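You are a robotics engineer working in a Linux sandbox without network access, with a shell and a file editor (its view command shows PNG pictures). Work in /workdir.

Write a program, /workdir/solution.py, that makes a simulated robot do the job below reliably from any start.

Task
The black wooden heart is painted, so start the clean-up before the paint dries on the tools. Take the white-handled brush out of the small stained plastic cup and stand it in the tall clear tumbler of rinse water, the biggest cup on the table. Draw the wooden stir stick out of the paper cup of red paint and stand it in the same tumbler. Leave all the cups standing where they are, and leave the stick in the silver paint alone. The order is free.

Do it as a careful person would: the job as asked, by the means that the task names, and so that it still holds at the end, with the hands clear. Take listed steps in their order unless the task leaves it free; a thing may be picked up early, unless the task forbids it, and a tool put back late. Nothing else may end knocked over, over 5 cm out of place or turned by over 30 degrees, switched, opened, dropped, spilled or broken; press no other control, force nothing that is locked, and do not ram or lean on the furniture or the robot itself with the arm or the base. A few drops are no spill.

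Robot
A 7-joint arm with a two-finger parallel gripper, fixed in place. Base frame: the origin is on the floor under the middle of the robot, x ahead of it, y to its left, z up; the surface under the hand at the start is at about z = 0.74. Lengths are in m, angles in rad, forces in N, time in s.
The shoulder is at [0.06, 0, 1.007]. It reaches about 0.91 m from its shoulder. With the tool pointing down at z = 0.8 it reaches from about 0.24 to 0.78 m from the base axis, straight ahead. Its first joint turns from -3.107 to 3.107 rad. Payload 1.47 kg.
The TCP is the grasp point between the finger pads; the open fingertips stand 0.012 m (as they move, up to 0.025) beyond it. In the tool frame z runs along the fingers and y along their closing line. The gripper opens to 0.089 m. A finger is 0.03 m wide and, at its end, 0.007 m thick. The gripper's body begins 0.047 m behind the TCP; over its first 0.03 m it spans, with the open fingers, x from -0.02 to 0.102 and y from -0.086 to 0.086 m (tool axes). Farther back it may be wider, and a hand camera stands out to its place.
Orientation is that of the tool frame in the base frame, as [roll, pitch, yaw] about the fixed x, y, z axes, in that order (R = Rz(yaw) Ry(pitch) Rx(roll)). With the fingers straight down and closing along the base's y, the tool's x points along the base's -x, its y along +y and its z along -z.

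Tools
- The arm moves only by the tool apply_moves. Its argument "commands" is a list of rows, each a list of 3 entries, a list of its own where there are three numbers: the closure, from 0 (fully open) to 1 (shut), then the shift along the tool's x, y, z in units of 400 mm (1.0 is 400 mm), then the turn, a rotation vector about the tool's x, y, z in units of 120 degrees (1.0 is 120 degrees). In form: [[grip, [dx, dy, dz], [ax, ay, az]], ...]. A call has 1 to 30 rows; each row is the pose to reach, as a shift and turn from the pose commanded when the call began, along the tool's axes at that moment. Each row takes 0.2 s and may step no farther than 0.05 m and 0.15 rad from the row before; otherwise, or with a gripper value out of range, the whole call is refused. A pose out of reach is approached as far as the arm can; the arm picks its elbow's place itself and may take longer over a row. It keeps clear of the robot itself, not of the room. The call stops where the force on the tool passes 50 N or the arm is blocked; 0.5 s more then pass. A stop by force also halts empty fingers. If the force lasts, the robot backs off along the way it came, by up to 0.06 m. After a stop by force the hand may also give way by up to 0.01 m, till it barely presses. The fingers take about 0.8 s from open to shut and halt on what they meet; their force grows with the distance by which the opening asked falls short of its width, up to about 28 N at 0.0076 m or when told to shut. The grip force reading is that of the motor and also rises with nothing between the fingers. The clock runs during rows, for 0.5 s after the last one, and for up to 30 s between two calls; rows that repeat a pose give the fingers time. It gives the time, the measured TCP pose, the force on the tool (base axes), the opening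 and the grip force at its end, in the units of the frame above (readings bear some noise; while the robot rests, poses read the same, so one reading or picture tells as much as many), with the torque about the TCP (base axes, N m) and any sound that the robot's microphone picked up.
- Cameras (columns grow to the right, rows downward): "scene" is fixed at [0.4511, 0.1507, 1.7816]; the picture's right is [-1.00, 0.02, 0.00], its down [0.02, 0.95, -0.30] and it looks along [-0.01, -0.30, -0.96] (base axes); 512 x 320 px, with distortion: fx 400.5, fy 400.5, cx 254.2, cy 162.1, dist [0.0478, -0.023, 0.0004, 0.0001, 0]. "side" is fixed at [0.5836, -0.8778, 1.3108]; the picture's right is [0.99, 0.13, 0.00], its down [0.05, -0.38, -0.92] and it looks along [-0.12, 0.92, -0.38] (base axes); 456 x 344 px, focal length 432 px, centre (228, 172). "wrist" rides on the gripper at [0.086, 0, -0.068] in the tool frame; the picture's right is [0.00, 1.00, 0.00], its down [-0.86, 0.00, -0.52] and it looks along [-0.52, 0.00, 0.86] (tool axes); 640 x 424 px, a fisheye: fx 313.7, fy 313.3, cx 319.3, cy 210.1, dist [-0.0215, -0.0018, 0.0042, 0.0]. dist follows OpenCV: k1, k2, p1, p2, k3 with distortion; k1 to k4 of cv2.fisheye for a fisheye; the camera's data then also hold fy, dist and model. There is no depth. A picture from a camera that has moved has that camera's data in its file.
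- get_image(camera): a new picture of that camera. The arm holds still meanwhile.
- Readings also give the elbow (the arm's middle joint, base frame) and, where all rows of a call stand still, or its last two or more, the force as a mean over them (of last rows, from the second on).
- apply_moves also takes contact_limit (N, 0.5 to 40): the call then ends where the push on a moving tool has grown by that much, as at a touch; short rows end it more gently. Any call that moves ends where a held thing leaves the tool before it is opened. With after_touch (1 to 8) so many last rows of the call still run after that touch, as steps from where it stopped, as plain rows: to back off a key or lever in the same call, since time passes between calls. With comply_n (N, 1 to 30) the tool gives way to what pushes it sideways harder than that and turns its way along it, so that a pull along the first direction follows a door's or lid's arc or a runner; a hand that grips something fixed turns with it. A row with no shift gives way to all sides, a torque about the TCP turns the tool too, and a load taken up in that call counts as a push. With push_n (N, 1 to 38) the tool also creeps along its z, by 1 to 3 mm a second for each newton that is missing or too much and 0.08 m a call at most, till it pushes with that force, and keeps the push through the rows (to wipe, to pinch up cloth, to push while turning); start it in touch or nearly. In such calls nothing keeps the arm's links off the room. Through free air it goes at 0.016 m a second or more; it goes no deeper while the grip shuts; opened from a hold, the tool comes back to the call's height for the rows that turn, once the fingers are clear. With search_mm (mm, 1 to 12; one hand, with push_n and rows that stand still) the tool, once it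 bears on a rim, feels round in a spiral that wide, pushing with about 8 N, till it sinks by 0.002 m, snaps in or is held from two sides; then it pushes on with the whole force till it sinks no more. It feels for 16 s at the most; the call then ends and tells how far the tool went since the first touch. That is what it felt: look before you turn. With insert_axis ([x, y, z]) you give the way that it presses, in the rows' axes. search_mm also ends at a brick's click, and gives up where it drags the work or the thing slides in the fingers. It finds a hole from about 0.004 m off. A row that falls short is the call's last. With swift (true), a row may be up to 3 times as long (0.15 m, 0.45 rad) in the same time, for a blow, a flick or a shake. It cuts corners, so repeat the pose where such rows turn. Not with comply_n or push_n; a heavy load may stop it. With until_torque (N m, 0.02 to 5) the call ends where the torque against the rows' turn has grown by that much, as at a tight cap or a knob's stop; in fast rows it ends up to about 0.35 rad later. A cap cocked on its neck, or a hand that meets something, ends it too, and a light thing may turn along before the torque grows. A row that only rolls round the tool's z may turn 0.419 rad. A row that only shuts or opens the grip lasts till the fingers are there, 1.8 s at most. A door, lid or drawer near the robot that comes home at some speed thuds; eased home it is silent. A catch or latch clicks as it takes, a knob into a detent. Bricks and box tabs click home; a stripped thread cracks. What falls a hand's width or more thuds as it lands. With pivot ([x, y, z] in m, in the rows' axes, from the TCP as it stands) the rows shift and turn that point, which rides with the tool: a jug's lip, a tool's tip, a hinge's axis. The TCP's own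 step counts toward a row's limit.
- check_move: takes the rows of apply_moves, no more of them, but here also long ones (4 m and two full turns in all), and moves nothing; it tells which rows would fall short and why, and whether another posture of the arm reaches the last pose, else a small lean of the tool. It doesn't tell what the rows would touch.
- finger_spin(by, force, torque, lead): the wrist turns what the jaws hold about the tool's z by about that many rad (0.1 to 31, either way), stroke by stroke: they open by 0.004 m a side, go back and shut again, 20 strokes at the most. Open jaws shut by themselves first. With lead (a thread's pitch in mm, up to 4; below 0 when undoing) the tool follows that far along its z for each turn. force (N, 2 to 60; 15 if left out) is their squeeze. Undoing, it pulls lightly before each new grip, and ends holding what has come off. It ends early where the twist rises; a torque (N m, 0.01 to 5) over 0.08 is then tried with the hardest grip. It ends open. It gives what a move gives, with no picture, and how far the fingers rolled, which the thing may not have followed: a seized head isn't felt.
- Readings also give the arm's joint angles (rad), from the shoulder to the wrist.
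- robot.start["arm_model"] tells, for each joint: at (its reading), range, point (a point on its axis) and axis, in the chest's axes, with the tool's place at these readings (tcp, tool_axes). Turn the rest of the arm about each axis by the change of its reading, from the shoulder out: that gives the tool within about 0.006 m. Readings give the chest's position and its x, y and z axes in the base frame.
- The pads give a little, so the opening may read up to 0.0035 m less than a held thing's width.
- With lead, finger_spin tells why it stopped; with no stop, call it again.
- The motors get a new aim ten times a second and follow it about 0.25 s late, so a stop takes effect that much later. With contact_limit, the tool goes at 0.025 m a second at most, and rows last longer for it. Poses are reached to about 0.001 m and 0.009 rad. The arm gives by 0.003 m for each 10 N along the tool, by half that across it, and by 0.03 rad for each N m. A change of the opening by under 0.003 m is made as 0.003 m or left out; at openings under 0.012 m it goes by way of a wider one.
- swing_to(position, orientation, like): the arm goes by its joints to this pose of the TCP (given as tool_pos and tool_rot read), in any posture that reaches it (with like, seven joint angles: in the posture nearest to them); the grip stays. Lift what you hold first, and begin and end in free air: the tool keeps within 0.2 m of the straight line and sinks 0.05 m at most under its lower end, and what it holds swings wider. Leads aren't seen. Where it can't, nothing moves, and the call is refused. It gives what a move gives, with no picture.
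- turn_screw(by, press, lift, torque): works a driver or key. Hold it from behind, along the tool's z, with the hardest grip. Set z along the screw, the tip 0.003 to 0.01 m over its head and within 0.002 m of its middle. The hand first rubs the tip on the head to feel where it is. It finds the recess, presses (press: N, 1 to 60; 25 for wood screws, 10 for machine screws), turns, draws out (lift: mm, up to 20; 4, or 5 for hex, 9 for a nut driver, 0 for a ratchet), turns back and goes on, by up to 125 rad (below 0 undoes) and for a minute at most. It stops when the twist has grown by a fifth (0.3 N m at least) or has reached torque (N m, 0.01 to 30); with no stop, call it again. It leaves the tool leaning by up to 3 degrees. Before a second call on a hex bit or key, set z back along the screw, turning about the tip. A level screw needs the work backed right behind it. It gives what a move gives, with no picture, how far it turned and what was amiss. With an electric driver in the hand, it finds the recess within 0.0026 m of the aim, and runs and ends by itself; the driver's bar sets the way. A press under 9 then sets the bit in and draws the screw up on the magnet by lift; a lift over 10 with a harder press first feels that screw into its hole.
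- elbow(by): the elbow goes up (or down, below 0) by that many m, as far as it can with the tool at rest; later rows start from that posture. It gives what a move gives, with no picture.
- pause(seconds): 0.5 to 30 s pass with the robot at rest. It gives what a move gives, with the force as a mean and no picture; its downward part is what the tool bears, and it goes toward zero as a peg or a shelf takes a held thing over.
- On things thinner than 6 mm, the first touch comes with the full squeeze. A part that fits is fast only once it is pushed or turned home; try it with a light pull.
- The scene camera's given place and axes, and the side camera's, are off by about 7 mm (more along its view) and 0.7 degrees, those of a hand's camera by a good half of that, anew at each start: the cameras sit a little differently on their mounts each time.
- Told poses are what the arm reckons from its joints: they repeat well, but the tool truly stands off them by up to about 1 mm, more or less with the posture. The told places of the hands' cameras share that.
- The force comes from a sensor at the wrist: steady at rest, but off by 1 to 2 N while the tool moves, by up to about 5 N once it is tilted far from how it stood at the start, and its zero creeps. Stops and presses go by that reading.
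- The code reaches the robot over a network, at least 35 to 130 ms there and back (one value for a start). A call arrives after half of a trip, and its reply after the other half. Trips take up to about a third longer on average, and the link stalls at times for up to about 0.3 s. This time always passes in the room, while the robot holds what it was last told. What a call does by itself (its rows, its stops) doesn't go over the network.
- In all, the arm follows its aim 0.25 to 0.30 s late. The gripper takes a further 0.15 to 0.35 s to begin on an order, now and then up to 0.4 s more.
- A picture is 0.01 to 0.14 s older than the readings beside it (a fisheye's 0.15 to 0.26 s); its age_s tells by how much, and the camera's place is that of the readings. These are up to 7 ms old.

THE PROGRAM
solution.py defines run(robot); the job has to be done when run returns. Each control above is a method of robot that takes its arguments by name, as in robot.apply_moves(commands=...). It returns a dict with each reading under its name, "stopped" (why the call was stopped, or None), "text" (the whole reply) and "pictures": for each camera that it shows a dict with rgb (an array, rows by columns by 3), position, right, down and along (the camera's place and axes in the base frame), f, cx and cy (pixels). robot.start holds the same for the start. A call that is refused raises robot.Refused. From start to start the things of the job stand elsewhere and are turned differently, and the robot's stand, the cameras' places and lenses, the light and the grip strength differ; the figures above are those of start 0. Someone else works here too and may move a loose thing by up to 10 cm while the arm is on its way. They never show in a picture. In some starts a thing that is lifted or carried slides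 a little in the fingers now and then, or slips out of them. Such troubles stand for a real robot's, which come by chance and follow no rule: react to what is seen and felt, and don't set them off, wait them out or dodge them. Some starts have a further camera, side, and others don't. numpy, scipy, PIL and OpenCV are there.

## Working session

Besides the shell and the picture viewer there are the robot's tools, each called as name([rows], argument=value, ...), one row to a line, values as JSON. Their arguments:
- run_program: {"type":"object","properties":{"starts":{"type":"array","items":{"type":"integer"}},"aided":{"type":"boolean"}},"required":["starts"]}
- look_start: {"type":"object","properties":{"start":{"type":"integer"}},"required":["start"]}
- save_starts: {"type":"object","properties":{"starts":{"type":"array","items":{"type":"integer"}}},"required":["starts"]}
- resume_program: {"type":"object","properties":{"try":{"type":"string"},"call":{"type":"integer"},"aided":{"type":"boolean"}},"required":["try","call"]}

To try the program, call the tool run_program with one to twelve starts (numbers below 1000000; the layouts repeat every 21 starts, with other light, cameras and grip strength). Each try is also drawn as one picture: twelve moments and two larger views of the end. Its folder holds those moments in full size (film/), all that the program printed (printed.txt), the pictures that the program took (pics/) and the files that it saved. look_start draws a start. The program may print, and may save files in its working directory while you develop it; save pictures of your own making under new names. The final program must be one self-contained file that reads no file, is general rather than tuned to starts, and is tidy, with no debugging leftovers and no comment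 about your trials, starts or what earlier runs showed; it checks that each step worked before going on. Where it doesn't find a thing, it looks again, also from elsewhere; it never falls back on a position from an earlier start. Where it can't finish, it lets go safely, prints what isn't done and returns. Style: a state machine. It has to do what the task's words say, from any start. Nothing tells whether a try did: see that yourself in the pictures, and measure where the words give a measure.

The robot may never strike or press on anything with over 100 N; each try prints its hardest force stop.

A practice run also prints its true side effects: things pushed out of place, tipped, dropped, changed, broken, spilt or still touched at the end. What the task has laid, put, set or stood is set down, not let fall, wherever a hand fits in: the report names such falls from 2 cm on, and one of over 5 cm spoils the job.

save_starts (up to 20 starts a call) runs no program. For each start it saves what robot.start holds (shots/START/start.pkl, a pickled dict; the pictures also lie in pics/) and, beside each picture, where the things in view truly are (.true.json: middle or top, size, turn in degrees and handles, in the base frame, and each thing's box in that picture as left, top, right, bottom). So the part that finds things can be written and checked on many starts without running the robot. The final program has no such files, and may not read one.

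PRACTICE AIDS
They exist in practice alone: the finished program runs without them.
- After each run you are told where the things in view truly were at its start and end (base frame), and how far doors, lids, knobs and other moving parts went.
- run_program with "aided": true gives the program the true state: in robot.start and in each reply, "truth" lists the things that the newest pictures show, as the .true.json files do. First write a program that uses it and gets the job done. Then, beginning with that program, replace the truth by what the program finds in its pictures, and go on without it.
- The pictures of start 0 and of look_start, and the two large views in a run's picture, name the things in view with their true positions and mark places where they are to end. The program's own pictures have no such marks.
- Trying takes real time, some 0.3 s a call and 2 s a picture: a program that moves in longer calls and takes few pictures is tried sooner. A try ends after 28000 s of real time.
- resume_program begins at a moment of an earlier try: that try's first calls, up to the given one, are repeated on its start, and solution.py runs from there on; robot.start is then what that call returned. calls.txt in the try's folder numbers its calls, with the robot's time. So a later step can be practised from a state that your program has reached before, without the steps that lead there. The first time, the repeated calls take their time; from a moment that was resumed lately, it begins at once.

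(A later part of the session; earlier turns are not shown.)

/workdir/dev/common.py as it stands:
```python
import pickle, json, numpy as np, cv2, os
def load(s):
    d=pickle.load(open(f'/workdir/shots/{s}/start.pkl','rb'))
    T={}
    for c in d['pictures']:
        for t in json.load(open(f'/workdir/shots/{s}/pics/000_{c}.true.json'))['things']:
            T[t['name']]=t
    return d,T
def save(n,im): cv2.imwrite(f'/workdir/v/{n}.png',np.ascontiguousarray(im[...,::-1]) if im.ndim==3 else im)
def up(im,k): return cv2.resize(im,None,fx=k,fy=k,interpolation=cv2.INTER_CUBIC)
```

View /workdir/v/s0_scene.png

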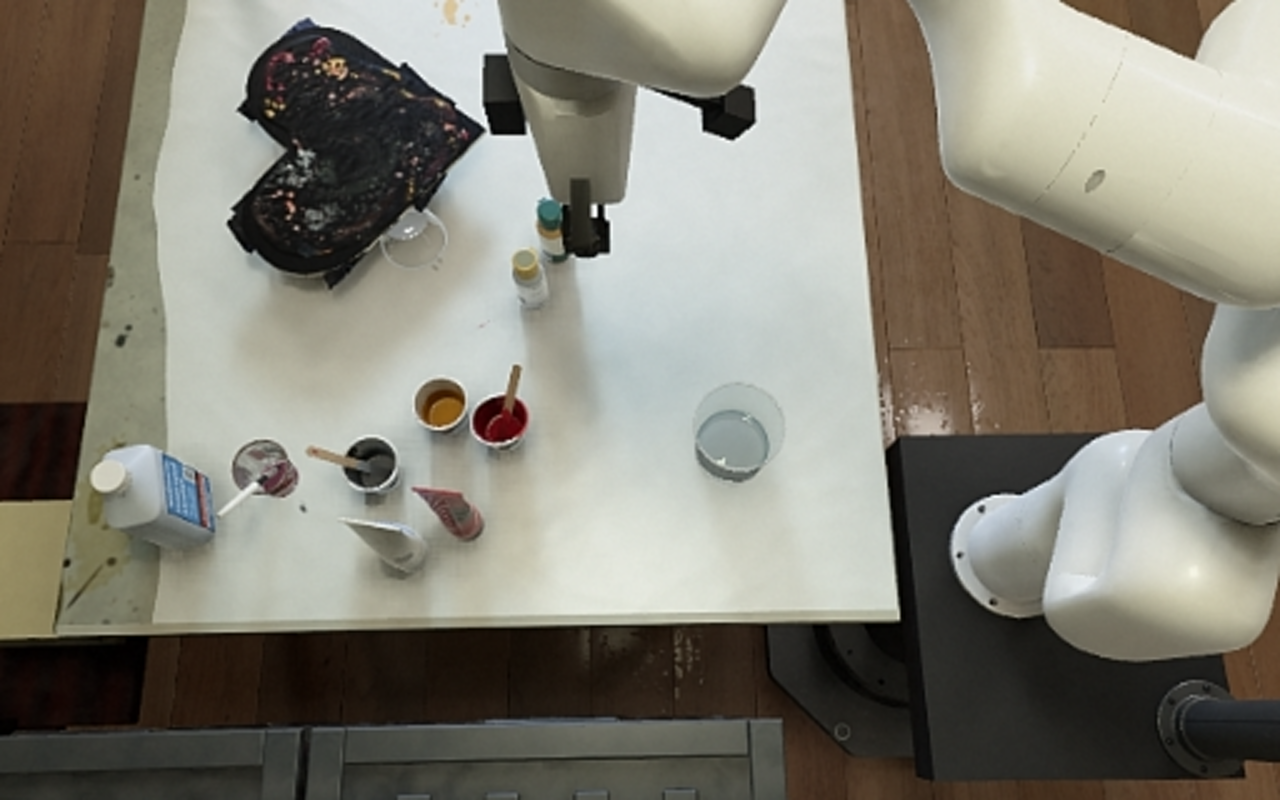

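View /workdir/v/s0_wrist.png

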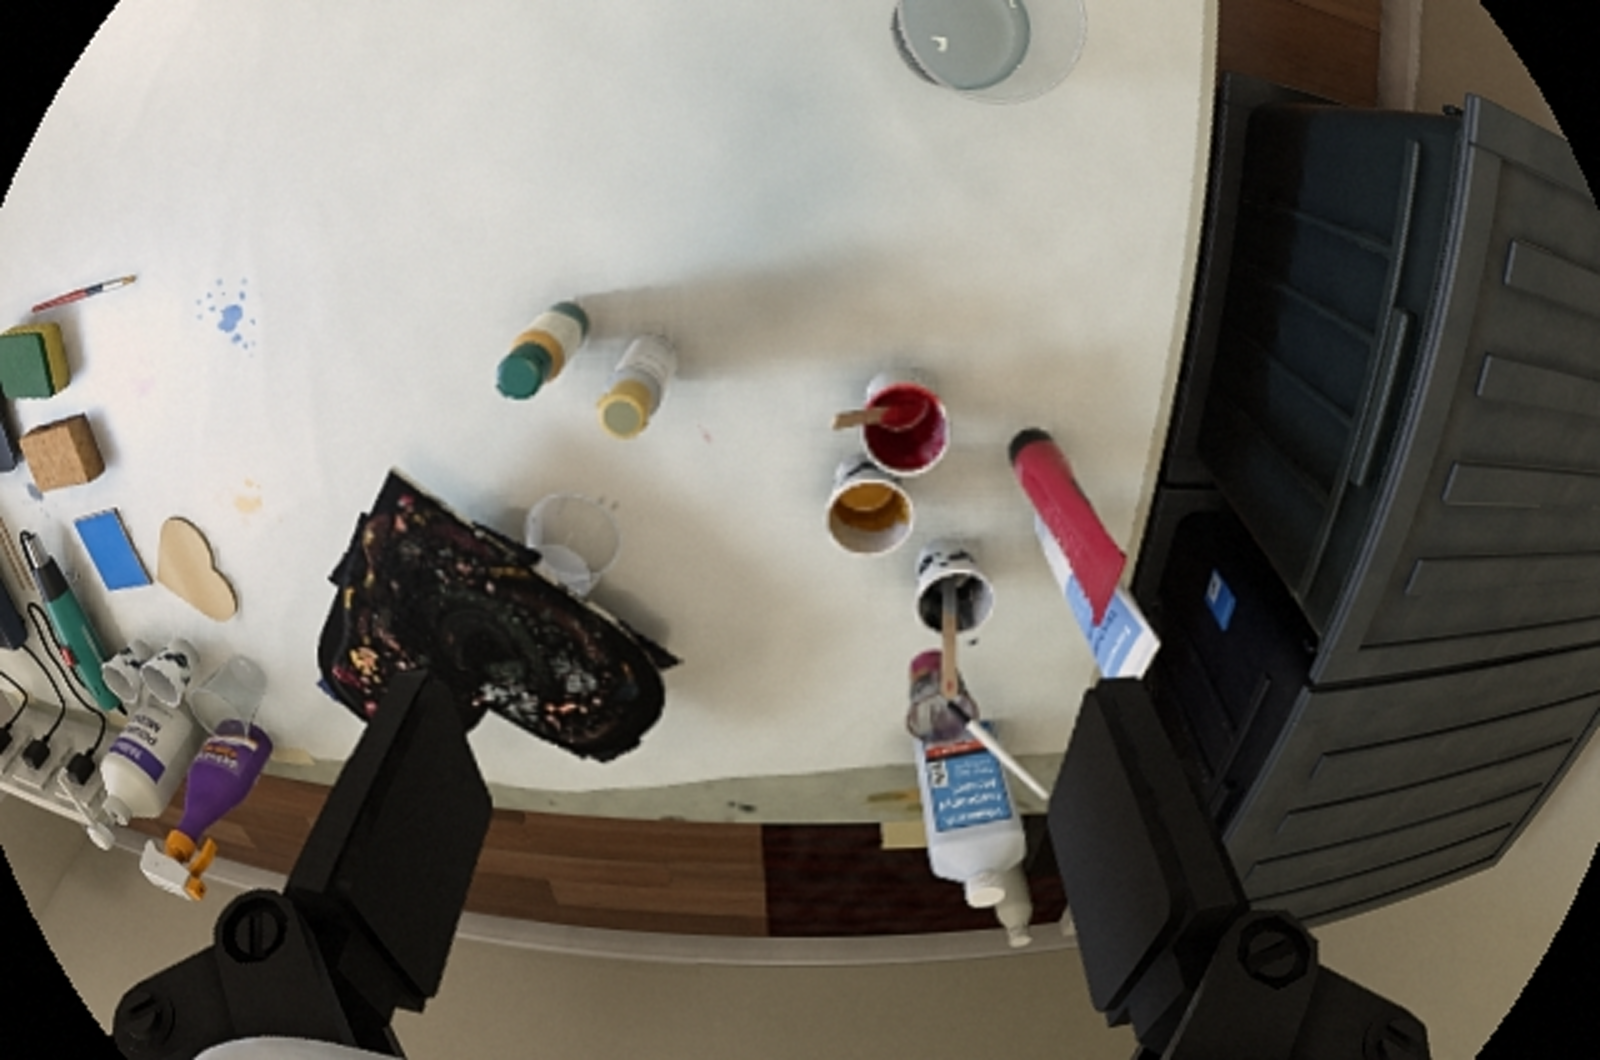

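View /workdir/v/s0_side.png

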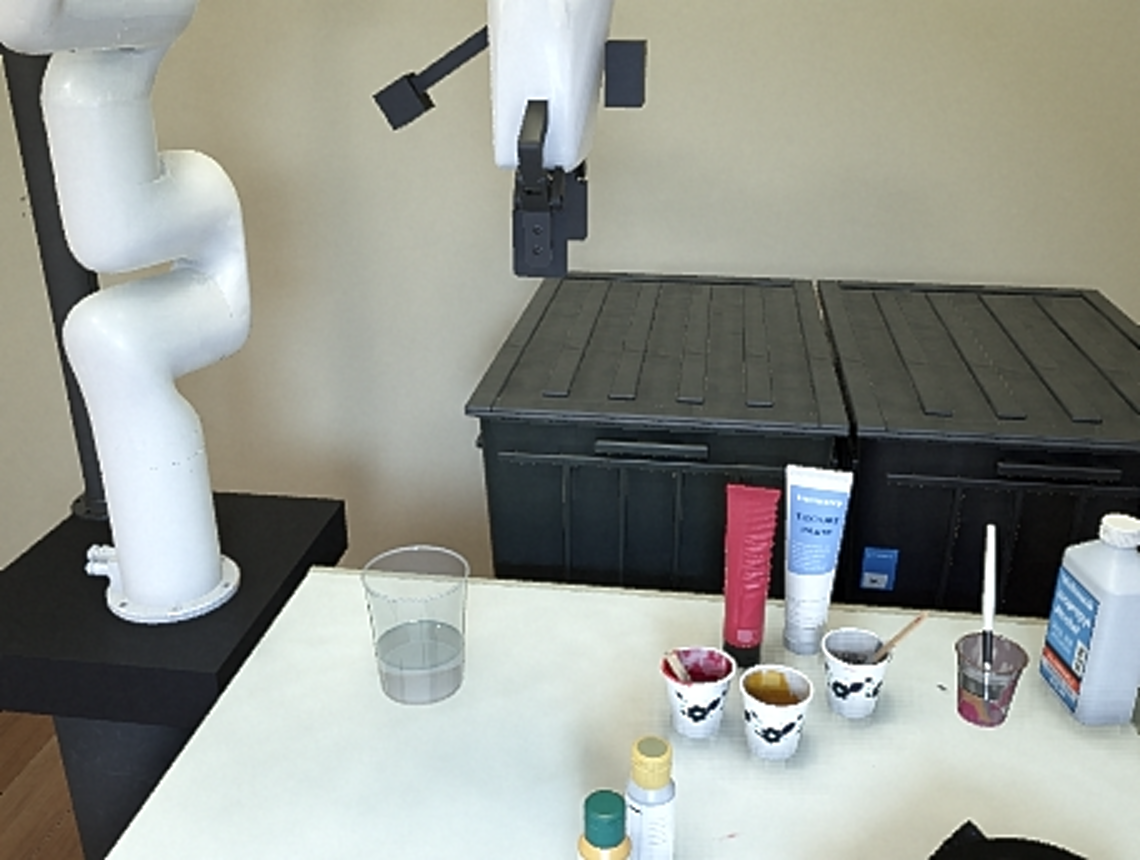

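```bash
cd /workdir/dev; cat > b.py <<'E'
from common import *
for c in ['scene','wrist']:
  for k in range(2):
    ims=[]
    for s in range(1+12*k,13+12*k):
        d,T=load(s)
        im=cv2.resize(d['pictures'][c]['rgb'],(512,320 if c=='scene' else 339)).copy()
        cv2.putText(im,str(s),(5,20),0,0.7,(255,255,0),2)
        ims.append(im)
    save(f'm_{c}{k}',np.vstack([np.hstack(ims[i*3:i*3+3]) for i in range(4)]))
E
python3 b.py
```

```text
(no output)
```

View /workdir/v/m_scene0.png

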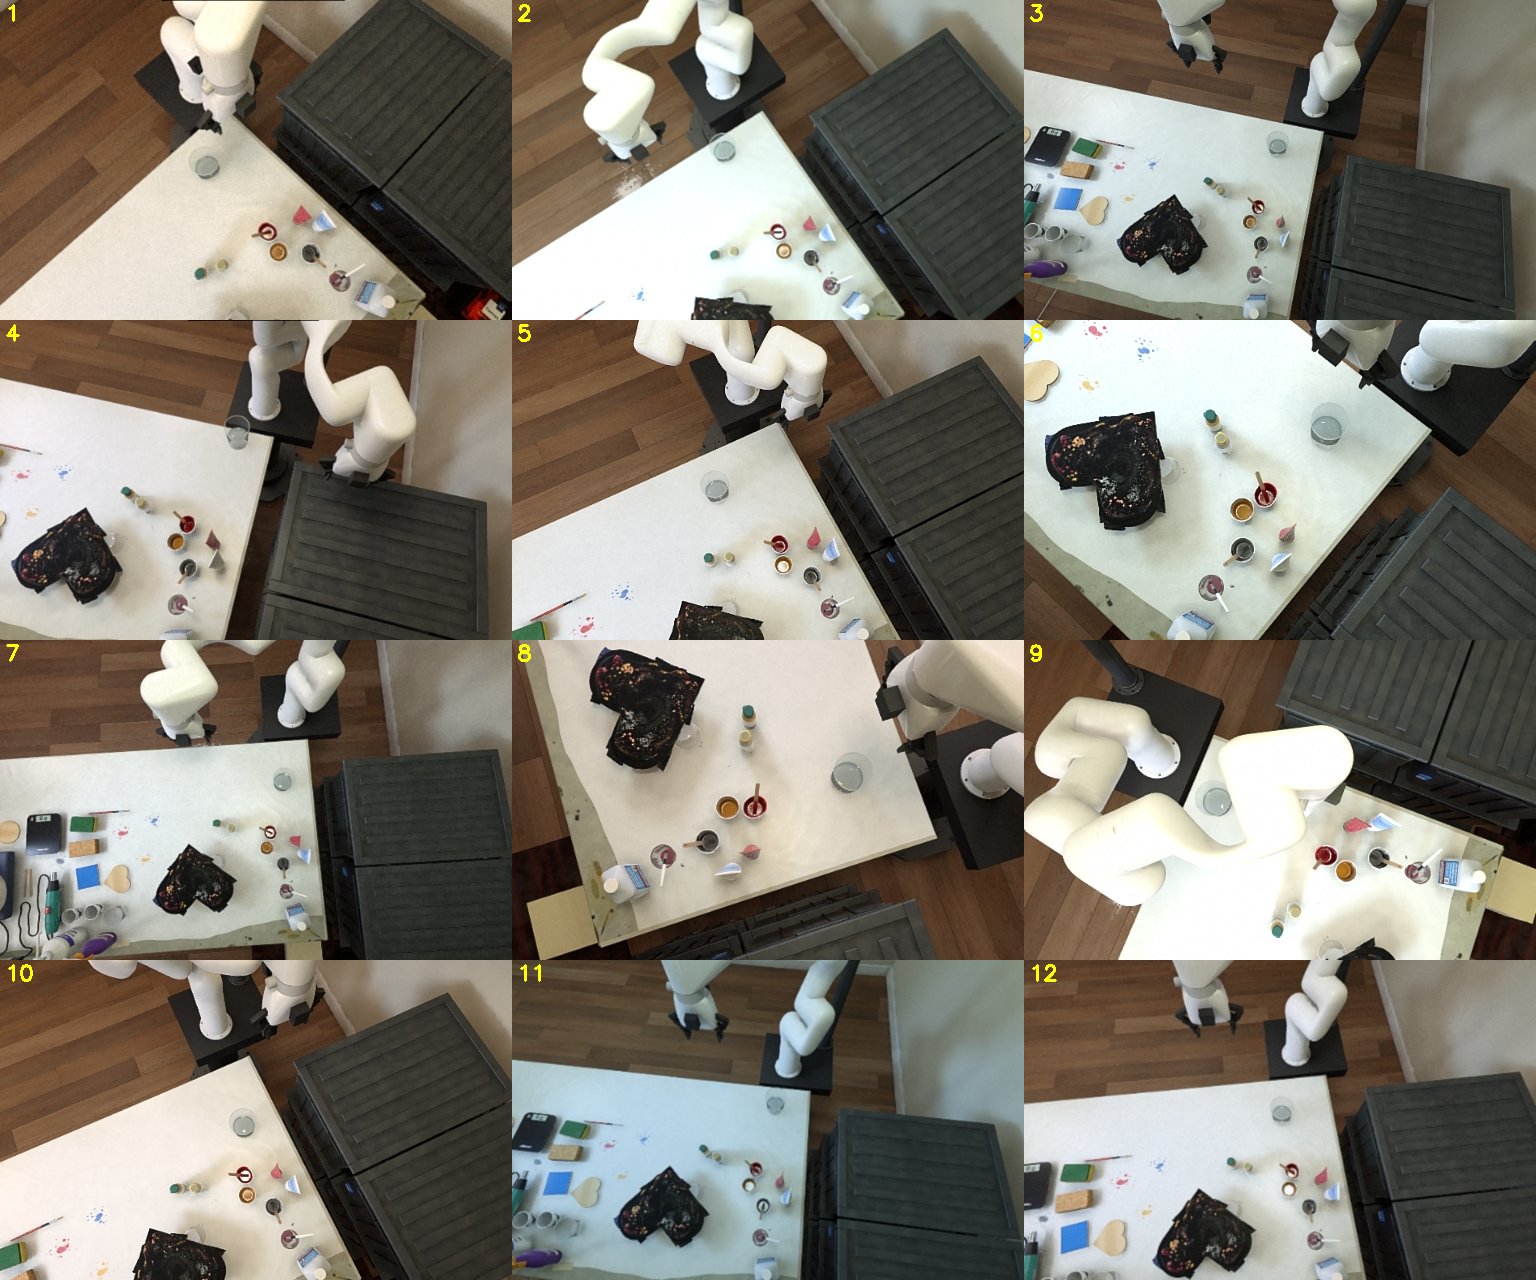

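View /workdir/v/m_scene1.png

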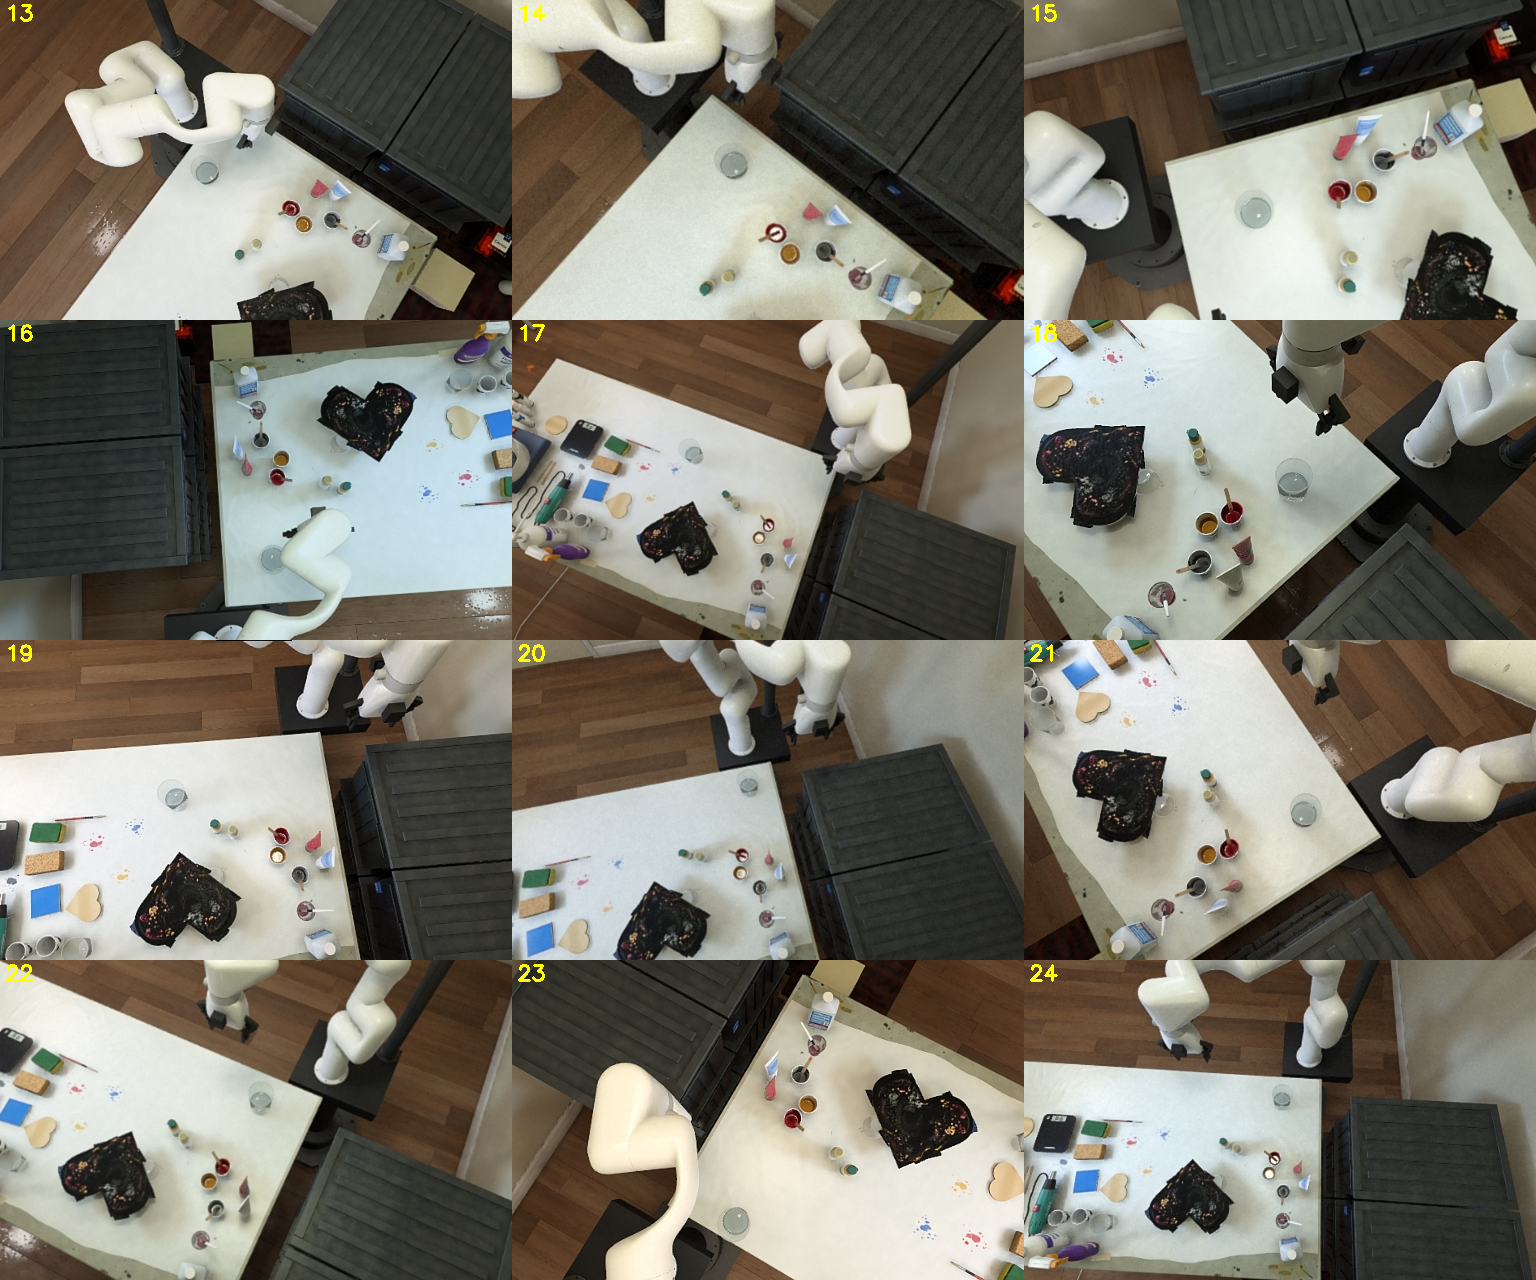

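View /workdir/v/m_wrist1.png

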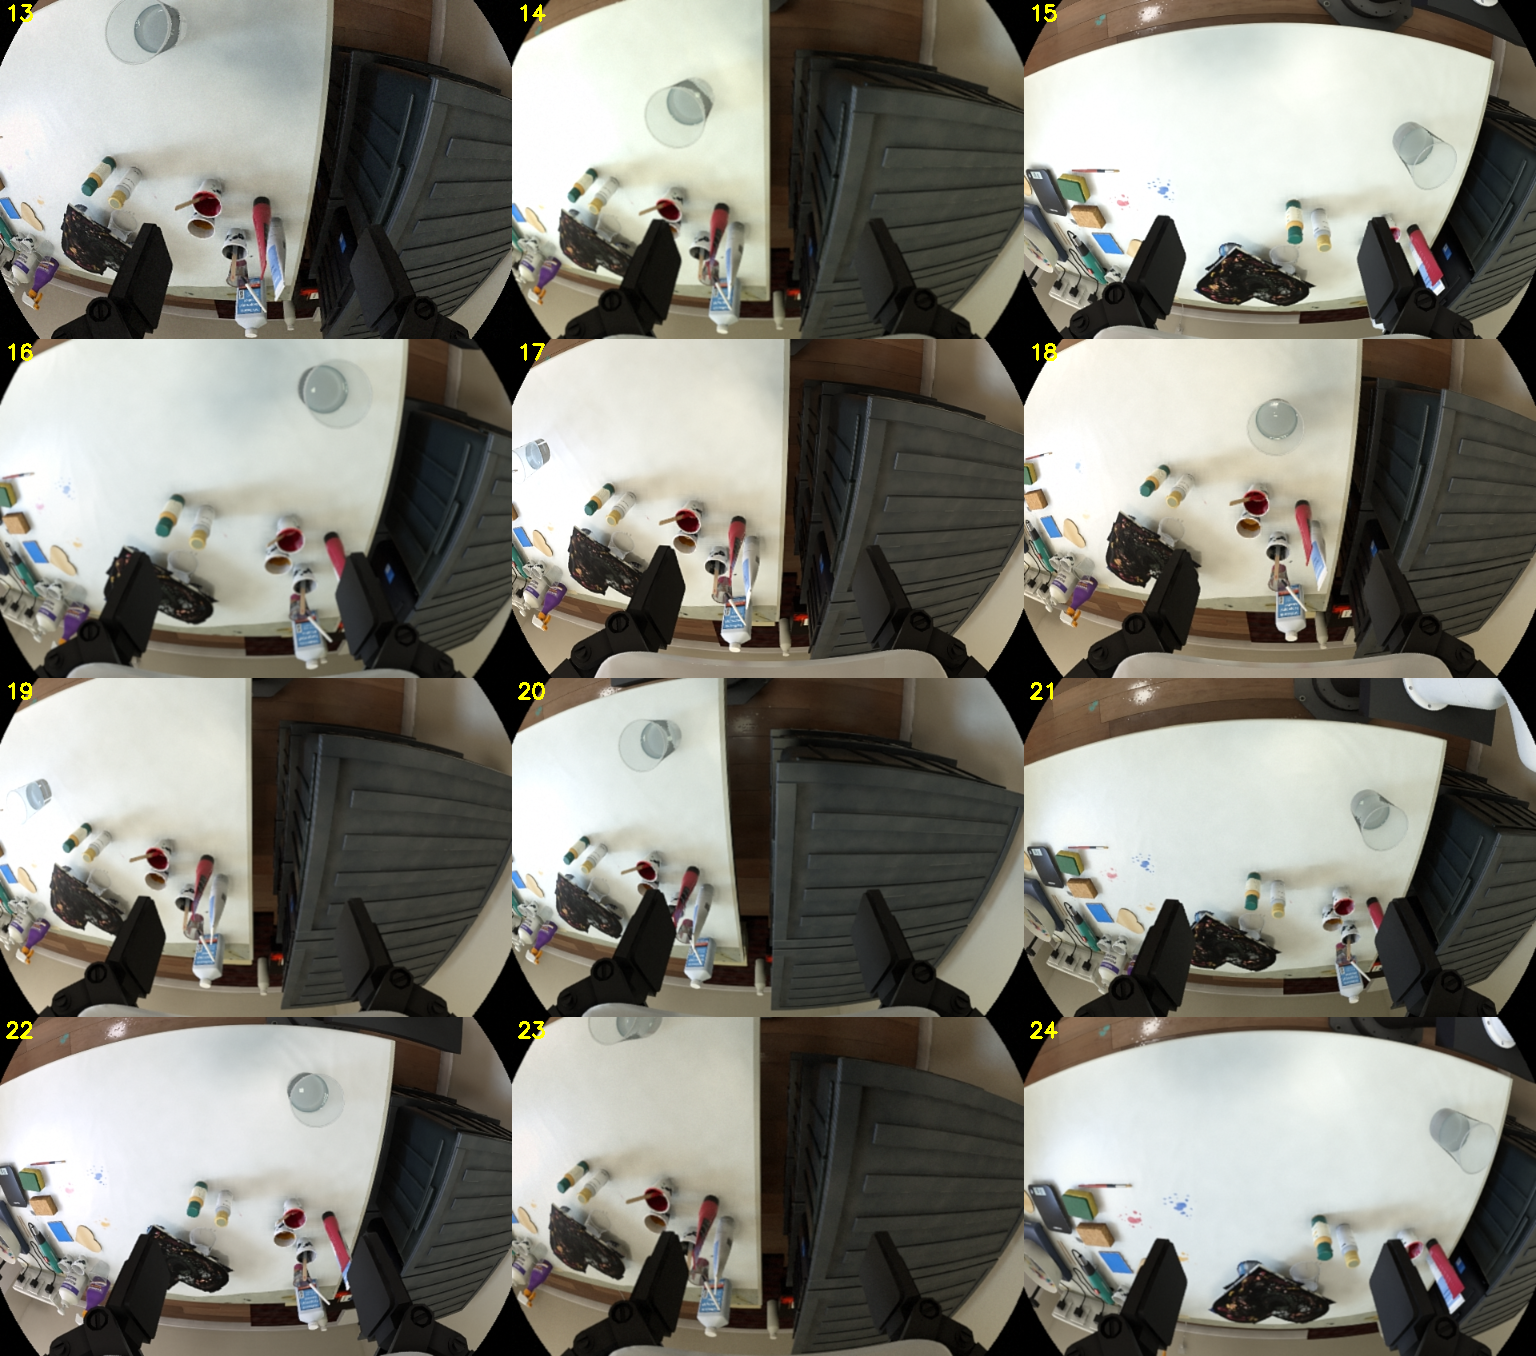

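```bash
cd /workdir; cat > dev/base.py <<'E'
import numpy as np, cv2, pickle
from scipy.spatial.transform import Rotation as Rot
def unit(v):
    v=np.asarray(v,float); return v/np.linalg.norm(v)
class Arm:
    def __init__(s,robot):
        s.r=robot; s.last=robot.start; s.grip=0.0; s.log=[]
    @property
    def p(s): return np.array(s.last['tool_pos'],float)
    @property
    def R(s): return Rot.from_euler('xyz',s.last['tool_rot']).as_matrix()
    def rows(s,p,R,step=0.04,turn=0.13):
        d=s.R.T@(np.asarray(p)-s.p); w=Rot.from_matrix(s.R.T@R).as_rotvec()
        n=int(max(1,np.ceil(np.linalg.norm(d)/step),np.ceil(np.linalg.norm(w)/turn)))
        return [[s.grip,list(d*k/n/0.4),list(w*k/n/np.radians(120))] for k in range(1,n+1)]
    def go(s,p,R,step=0.04,**kw):
        while True:
            rows=s.rows(p,R,step)
            s.last=s.r.apply_moves(commands=rows[:30],**kw)
            if len(rows)<=30 or s.last['stopped']: break
        print('go',np.round(p,3),'err',np.round(s.p-p,4),round(Rot.from_matrix(s.R.T@R).magnitude(),3),s.last['stopped'],s.last['joint angles'],s.last['grip_width'],s.last['ft_force'],list(s.last.get('pictures',{})))
        return s.last
    def set(s,g,n=3):
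        s.grip=g; s.last=s.r.apply_moves(commands=[[g,[0,0,0],[0,0,0]]]*n); print('grip',g,s.last['grip_width'],s.last['gripper_force'],s.last['stopped'])
    def pic(s,c='wrist',tag=''):
        r=s.r.get_image(camera=c); p=dict(r['pictures'][c]); p['truth']=r.get('truth'); p['tool']=(s.p,s.R); p['tag']=tag; p['cam']=c; p['grip']=s.last['grip_width']
        s.log.append(p); return p
    def dump(s): pickle.dump(s.log,open('log.pkl','wb'))
def frame(z,x):
    z=unit(z); x=np.asarray(x,float); x=unit(x-z*(x@z)); return np.c_[x,np.cross(z,x),z]
CAM=np.array([0.086,0,-0.068]); CA=np.arctan2(0.5174,0.8558)
def view(cam,target,side):
    a=unit(np.asarray(target)-cam); F=frame(a,side)
    R=F@Rot.from_euler('y',CA).as_matrix()
    return np.asarray(cam)-R@CAM,R
E
cat dev/base.py > solution.py; cat >> solution.py <<'E'
def run(robot):
    a=Arm(robot)
    T={t['name']:t for t in robot.start['truth']['things']} if isinstance(robot.start['truth'],dict) else {t['name']:t for t in robot.start['truth']}
    B=np.array(T['art brush']['centre']); S=np.array(T['red stir stick']['centre']); C=np.array(T['rinse cup']['centre'])
    D=frame([0,0,-1],[-1,0,0])
    r=a.go([0.5,-0.1,1.15],D); print(r['text']); print(r.keys()); a.pic()
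    print(robot.check_move(commands=[[0,[-1.0,0,0.5],[0,0,0]]]))
    for g in (0.25,0.5,0.75,0.9,1.0):
        a.set(g); 
        if g in (0.5,1.0): a.pic()
    a.pic('side')
    a.set(0.0)
    a.go([0.68,-0.1,1.1],D); a.pic()
    a.go([0.6,-0.1,1.1],frame([0,0,-1],[0,-1,0])); a.pic()
    a.go([0.6,-0.1,1.1],frame([0,0,-1],[1,0,0])); a.pic()
    for cam,tg in [(B+[-0.05,0,0.3],B),(B+[-0.08,-0.12,0.27],B),(B+[-0.08,0.12,0.27],B),(S+[0,0,0.3],S),(S+[0,-0.12,0.28],S),(C+[0.05,0,0.3],C)]:
        a.go(*view(cam,tg,[1,0,0])); a.pic()
    a.pic('side'); a.pic('scene')
    a.dump()
E
```

```text
(no output)
```

run_program(starts=[0], aided=true)

```text
start 0: the program ran to its end; ended at 35 s after 32 calls; force stops 0; side effects: none; picture: runs/003_start0/film.png
truly, at the start (base frame, m): art brush middle [0.822, -0.067, 0.814], turned 179.0 degrees; rinse cup middle [0.346, -0.113, 0.795], turned -153.0 degrees; red stir stick middle [0.577, -0.154, 0.791], turned -20.0 degrees; pearl paint flip lid middle [0.557, -0.298, 0.836], turned to -0.0 degrees (shut 0.0, open 150.0); pearl paint cap middle [0.557, -0.298, 0.824], turned -5.0 degrees; gold paint flip lid middle [0.532, -0.354, 0.836], turned to -0.0 degrees (shut 0.0, open 150.0); gold paint cap middle [0.532, -0.354, 0.824], turned -1.0 degrees; pearl paint bottle middle [0.557, -0.298, 0.784], turned -5.0 degrees; red paint tube middle [0.623, -0.04, 0.83], turned 173.0 degrees; gold paint bottle middle [0.532, -0.354, 0.784], turned -1.0 degrees; red paint cup middle [0.585, -0.139, 0.768], turned -6.0 degrees; gold paint cup middle [0.647, -0.158, 0.768], turned -10.0 degrees; texture paste tube middle [0.68, -0.011, 0.837], turned 169.0 degrees
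truly, at the end (base frame, m): art brush middle [0.822, -0.067, 0.814], turned 179.0 degrees; rinse cup middle [0.346, -0.113, 0.795], turned -153.0 degrees; red stir stick middle [0.577, -0.154, 0.791], turned -20.0 degrees; pearl paint flip lid middle [0.557, -0.298, 0.836], turned to -0.0 degrees (shut 0.0, open 150.0); pearl paint cap middle [0.557, -0.298, 0.824], turned -5.0 degrees; red paint cup middle [0.585, -0.139, 0.768], turned -6.0 degrees; red paint tube middle [0.623, -0.04, 0.83], turned 173.0 degrees; gold paint flip lid middle [0.532, -0.354, 0.836], turned to -0.0 degrees (shut 0.0, open 150.0); gold paint cap middle [0.532, -0.354, 0.824], turned -1.0 degrees; pearl paint bottle middle [0.557, -0.298, 0.784], turned -5.0 degrees; gold paint bottle middle [0.532, -0.354, 0.784], turned -1.0 degrees; tube cap middle [0.623, -0.04, 0.751], turned 173.0 degrees; gold paint cup middle [0.647, -0.158, 0.768], turned -10.0 degrees; texture paste tube middle [0.68, -0.011, 0.837], turned 169.0 degrees; tube cap middle [0.68, -0.011, 0.754], turned 169.0 degrees; silver paint cup middle [0.714, -0.095, 0.768], turned -14.0 degrees
truly, parts that move: pearl paint flip lid turns from 0 (shut) to 150 (open) degrees: -0 at the start, -0 to -0 on the way, -0 at the end; gold paint flip lid turns from 0 (shut) to 150 (open) degrees: -0 at the start, -0 to -0 on the way, -0 at the end
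': [0.0, 150.0]}, {'name': 'gold paint cap', 'centre': [0.532, -0.354, 0.824], 'size': [0.027, 0.027, 0.016], 'yaw': -1.0, 'tilt': 0, 'foot_top_z': [0.816, 0.831]}, {'name': 'gold paint cup', 'centre': [0.647, -0.158, 0.768], 'size': [0.054, 0.054, 0.056], 'yaw': -10.0, 'tilt': 0, 'foot_top_z': [0.74, 0.796]}, {'name': 'tube cap', 'centre': [0.623, -0.04, 0.751], 'size': [0.035, 0.035, 0.022], 'yaw': 173.0, 'tilt': 180, 'foot_top_z': [0.74, 0.762]}, {'name': 'pearl paint bottle', 'centre': [0.557, -0.298, 0.784], 'size': [0.033, 0.033, 0.088], 'yaw': -5.0, 'tilt': 0, 'foot_top_z': [0.74, 0.828]}, {'name': 'silver stir stick', 'centre': [0.732, -0.096, 0.791], 'size': [0.01, 0.002, 0.114], 'yaw': 87.0, 'tilt': 36, 'foot_top_z': [0.744, 0.838]}, {'name': 'silver paint cup', 'centre': [0.714, -0.095, 0.768], 'size': [0.054, 0.054, 0.056], 'yaw': -14.0, 'tilt': 0, 'foot_top_z': [0.74, 0.796]}, {'name': 'tube cap', 'centre': [0.68, -0.011, 0.754], 'size': [0.037, 0.037, 0.029], 'yaw': 169.0, 'tilt': 180, 'foot_top_z': [0.74, 0.769]}], 'pictures': {}}
grip 0.25 0.0669 0.0 None
grip 0.5 0.0441 0.0 None
grip 0.75 0.022 0.0 None
grip 0.9 0.008 0.1 None
grip 1.0 0.0 22.5 None
grip 0.0 0.0889 0.0 None
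go [ 0.68 -0.1   1.1 ] err [ 0.0005 -0.0001 -0.0008] 0.002 None [-0.169, 0.792, 0.037, 0.494, -0.028, 1.855, 2.988] 0.0889 [1.0, 0.2, -0.7] []
go [ 0.6 -0.1  1.1] err [-0.0005  0.0002  0.0002] 0.003 None [-0.354, 0.279, 0.215, 1.312, -0.059, 1.56, 1.424] 0.0889 [0.5, 0.2, 0.1] []
go [ 0.6 -0.1  1.1] err [ 0.0002 -0.0002  0.0001] 0.004 None [-0.52, 0.295, 0.429, 1.312, -0.124, 1.56, -0.11] 0.0889 [0.4, -0.1, 0.0] []
go [ 0.751 -0.067  1.006] err [0.0006 0.0002 0.0019] 0.005 None [-0.464, 0.365, 0.393, 1.798, -0.143, 0.304, -0.021] 0.0889 [0.1, 0.4, 1.1] []
go [ 0.732 -0.143  0.984] err [-0.0003  0.0006 -0.0023] 0.003 None [-1.148, 0.604, 1.018, 1.861, 0.325, 0.241, -0.518] 0.0889 [0.7, -0.1, -0.1] []
go [0.732 0.009 0.984] err [ 0.0001 -0.0011  0.0001] 0.003 None [0.735, 0.401, -0.806, 1.953, -0.728, 0.11, 0.609] 0.0889 [0.7, -0.8, 0.4] []
go [ 0.539 -0.154  0.988] err [-0.0001 -0.0004 -0.0009] 0.007 None [0.419, -0.271, -0.757, 2.403, 0.023, 0.422, -0.387] 0.0889 [0.4, 0.0, -0.2] []
go [ 0.539 -0.234  0.977] err [-0.0003 -0.0005  0.001 ] 0.008 None [0.531, 0.22, -1.279, 2.042, 0.998, 1.091, -1.131] 0.0889 [0.6, 0.0, -0.2] []
go [ 0.341 -0.113  1.   ] err [ 0.0011  0.001  -0.0009] 0.004 None [-0.099, -0.972, -0.33, 2.773, -0.178, 0.955, -0.264] 0.0889 [0.4, 0.1, 0.0] []
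```

```bash
cd /workdir; ls runs/003_start0 runs/003_start0/pics | head -60; head -c 2500 runs/003_start0/printed.txt; cat runs/003_start0/calls.txt | cut -c1-150 | head -12; cat >> dev/common.py <<'E'
def log(run):
    import glob
    return pickle.load(open(glob.glob(f'/workdir/runs/{run}*/log.pkl')[0],'rb'))
def grid(ims,n,size=None):
    size=size or (ims[0].shape[1],ims[0].shape[0])
    ims=[cv2.resize(i,size) if (i.shape[1],i.shape[0])!=size else i for i in ims]
    while len(ims)%n: ims.append(ims[0]*0)
    return np.vstack([np.hstack(ims[i:i+n]) for i in range(0,len(ims),n)])
E
cd dev; python3 -c "
from common import *
L=log('003')
save('e0',grid([L[i]['rgb'] for i in (0,1,2,4,5,6)],2))
save('e1',grid([L[i]['rgb'] for i in (7,8,9,10,11,12)],2))
save('e2',grid([up(L[i]['rgb'],1.5) for i in (3,13)],2))
print([k for k in L[0]])
"
```

```text
runs/003_start0:
calls.txt
film
film.png
log.pkl
pics
printed.txt
solution.py

runs/003_start0/pics:
000_scene.json
000_scene.png
000_side.json
000_side.png
000_wrist.json
000_wrist.png
002_wrist.json
002_wrist.png
006_wrist.json
006_wrist.png
011_wrist.json
011_wrist.png
012_side.json
012_side.png
016_wrist.json
016_wrist.png
019_wrist.json
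019_wrist.png
021_wrist.json
021_wrist.png
024_wrist.json
024_wrist.png
026_wrist.json
026_wrist.png
029_wrist.json
029_wrist.png
031_wrist.json
031_wrist.png
033_wrist.json
033_wrist.png
036_wrist.json
036_wrist.png
037_side.json
037_side.png
038_scene.json
038_scene.png
go [ 0.5  -0.1   1.15] err [-0.0006  0.0003  0.0002] 0.004 None [-0.255, -0.056, 0.031, 1.578, 0.0, 1.618, 2.918] 0.0889 [0.2, 0.1, 0.3] []
time_s: 1.2
tool_pos: [0.4994, -0.0997, 1.1502]
tool_rot: [-3.138, 0.001, -3.141]
ft_force: [0.2, 0.1, 0.3]
ft_torque: [-0.02, 0.03, 0.01]
grip_width: 0.0889
gripper_force: 0.0
joint angles: [-0.255, -0.056, 0.031, 1.578, 0.0, 1.618, 2.918]
elbow: [0.0951, -0.0072, 1.3021]
joints allow a turn about the tool's z of: [0.0, -5.934]
chest position: [-0.0, 0.0001, 1.0069]
chest axes: [[1.0, 0.0, 0.0], [0.0, 1.0, 0.0], [0.0, 0.0, 1.0]]
dict_keys(['stopped', 'text', 'time_s', 'tool_pos', 'tool_rot', 'ft_force', 'ft_torque', 'grip_width', 'gripper_force', 'joint angles', 'elbow', "joints allow a turn about the tool's z of", 'chest position', 'chest axes', 'truth', 'pictures'])
{'stopped': None, 'text': 'would fall short: row 1 (row 1: the arm is stretched; short by 0.21 m and 0.0 rad; no clear posture reaches the last pose from here)', 'would fall short': 'row 1 (row 1: the arm is stretched; short by 0.21 m and 0.0 rad; no clear posture reaches the last pose from here)', 'truth': [{'name': 'art brush', 'centre': [0.822, -0.067, 0.814], 'size': [0.008, 0.008, 0.16], 'yaw': 179.0, 'tilt': 30, 'foot_top_z': [0.743, 0.885]}, {'name': 'rinse cup', 'centre': [0.346, -0.113, 0.795], 'size': [0.086, 0.086, 0.11], 'yaw': -153.0, 'tilt': 0, 'foot_top_z': [0.74, 0.85]}, {'name': 'red stir stick', 'centre': [0.577, -0.154, 0.791], 'size': [0.01, 0.002, 0.114], 'yaw': -20.0, 'tilt': 36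, 'foot_top_z': [0.744, 0.838]}, {'name': 'red paint tube', 'centre': [0.623, -0.04, 0.83], 'size': [0.045, 0.037, 0.157], 'yaw': 173.0, 'tilt': 180, 'foot_top_z': [0.752, 0.909]}, {'name': 'pearl paint flip lid', 'centre': [0.557, -0.298, 0.836], 'handles': [[0.548, -0.309, 0.837]], 'moves': 'turns', 'axis': [-0.77, 0.64, 0.0], 'pivot': [0.566, -0.287, 0.832], 'now': -0.0, 'shut_open': [0.0, 150.0]}, {'name': 'texture paste tube', 'centre': [0.68, -0.011, 0.837], 'size': [0.055, 0.039, 0.157], 'yaw': 169.0, 'tilt': 180, 'foot_top_z': [0.759, 0.916]}, {'name': 'pearl paint cap', 'centre': [0.557, -0.298, 0.824], 'size': [0.027, 0.027, 0.016], 'yaw': -5.0, 'tilt': 0, 'foot_top_z': [0.816, 0.831]}, {'name': 'red paint cup', 'centre': [0.585, -0.139, 0.768], 'size': [0.056, 0.052, 0.056], 'yaw': -6.0, 'tilt': 0, 'foot_top_z': [0.74, 0.796]}, {'name': 'gold paint flip lid', 'centre': [0.532, -0.354, 0.836], 'handles': [[0.541, -0.366, 0.837]], 'moves': 'turns', '1 1.2 s apply_moves
2 1.2 s get_image
3 1.3 s check_move
4 3.0 s apply_moves
5 4.8 s apply_moves
6 4.9 s get_image
7 6.7 s apply_moves
8 8.2 s apply_moves
9 9.8 s apply_moves
10 9.9 s get_image
11 9.9 s get_image
12 12.1 s apply_moves
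['position', 'right', 'down', 'along', 'f', 'cx', 'cy', 'fy', 'dist', 'model', 'age_s', 'rgb', 'truth', 'tool', 'tag', 'cam', 'grip']
```

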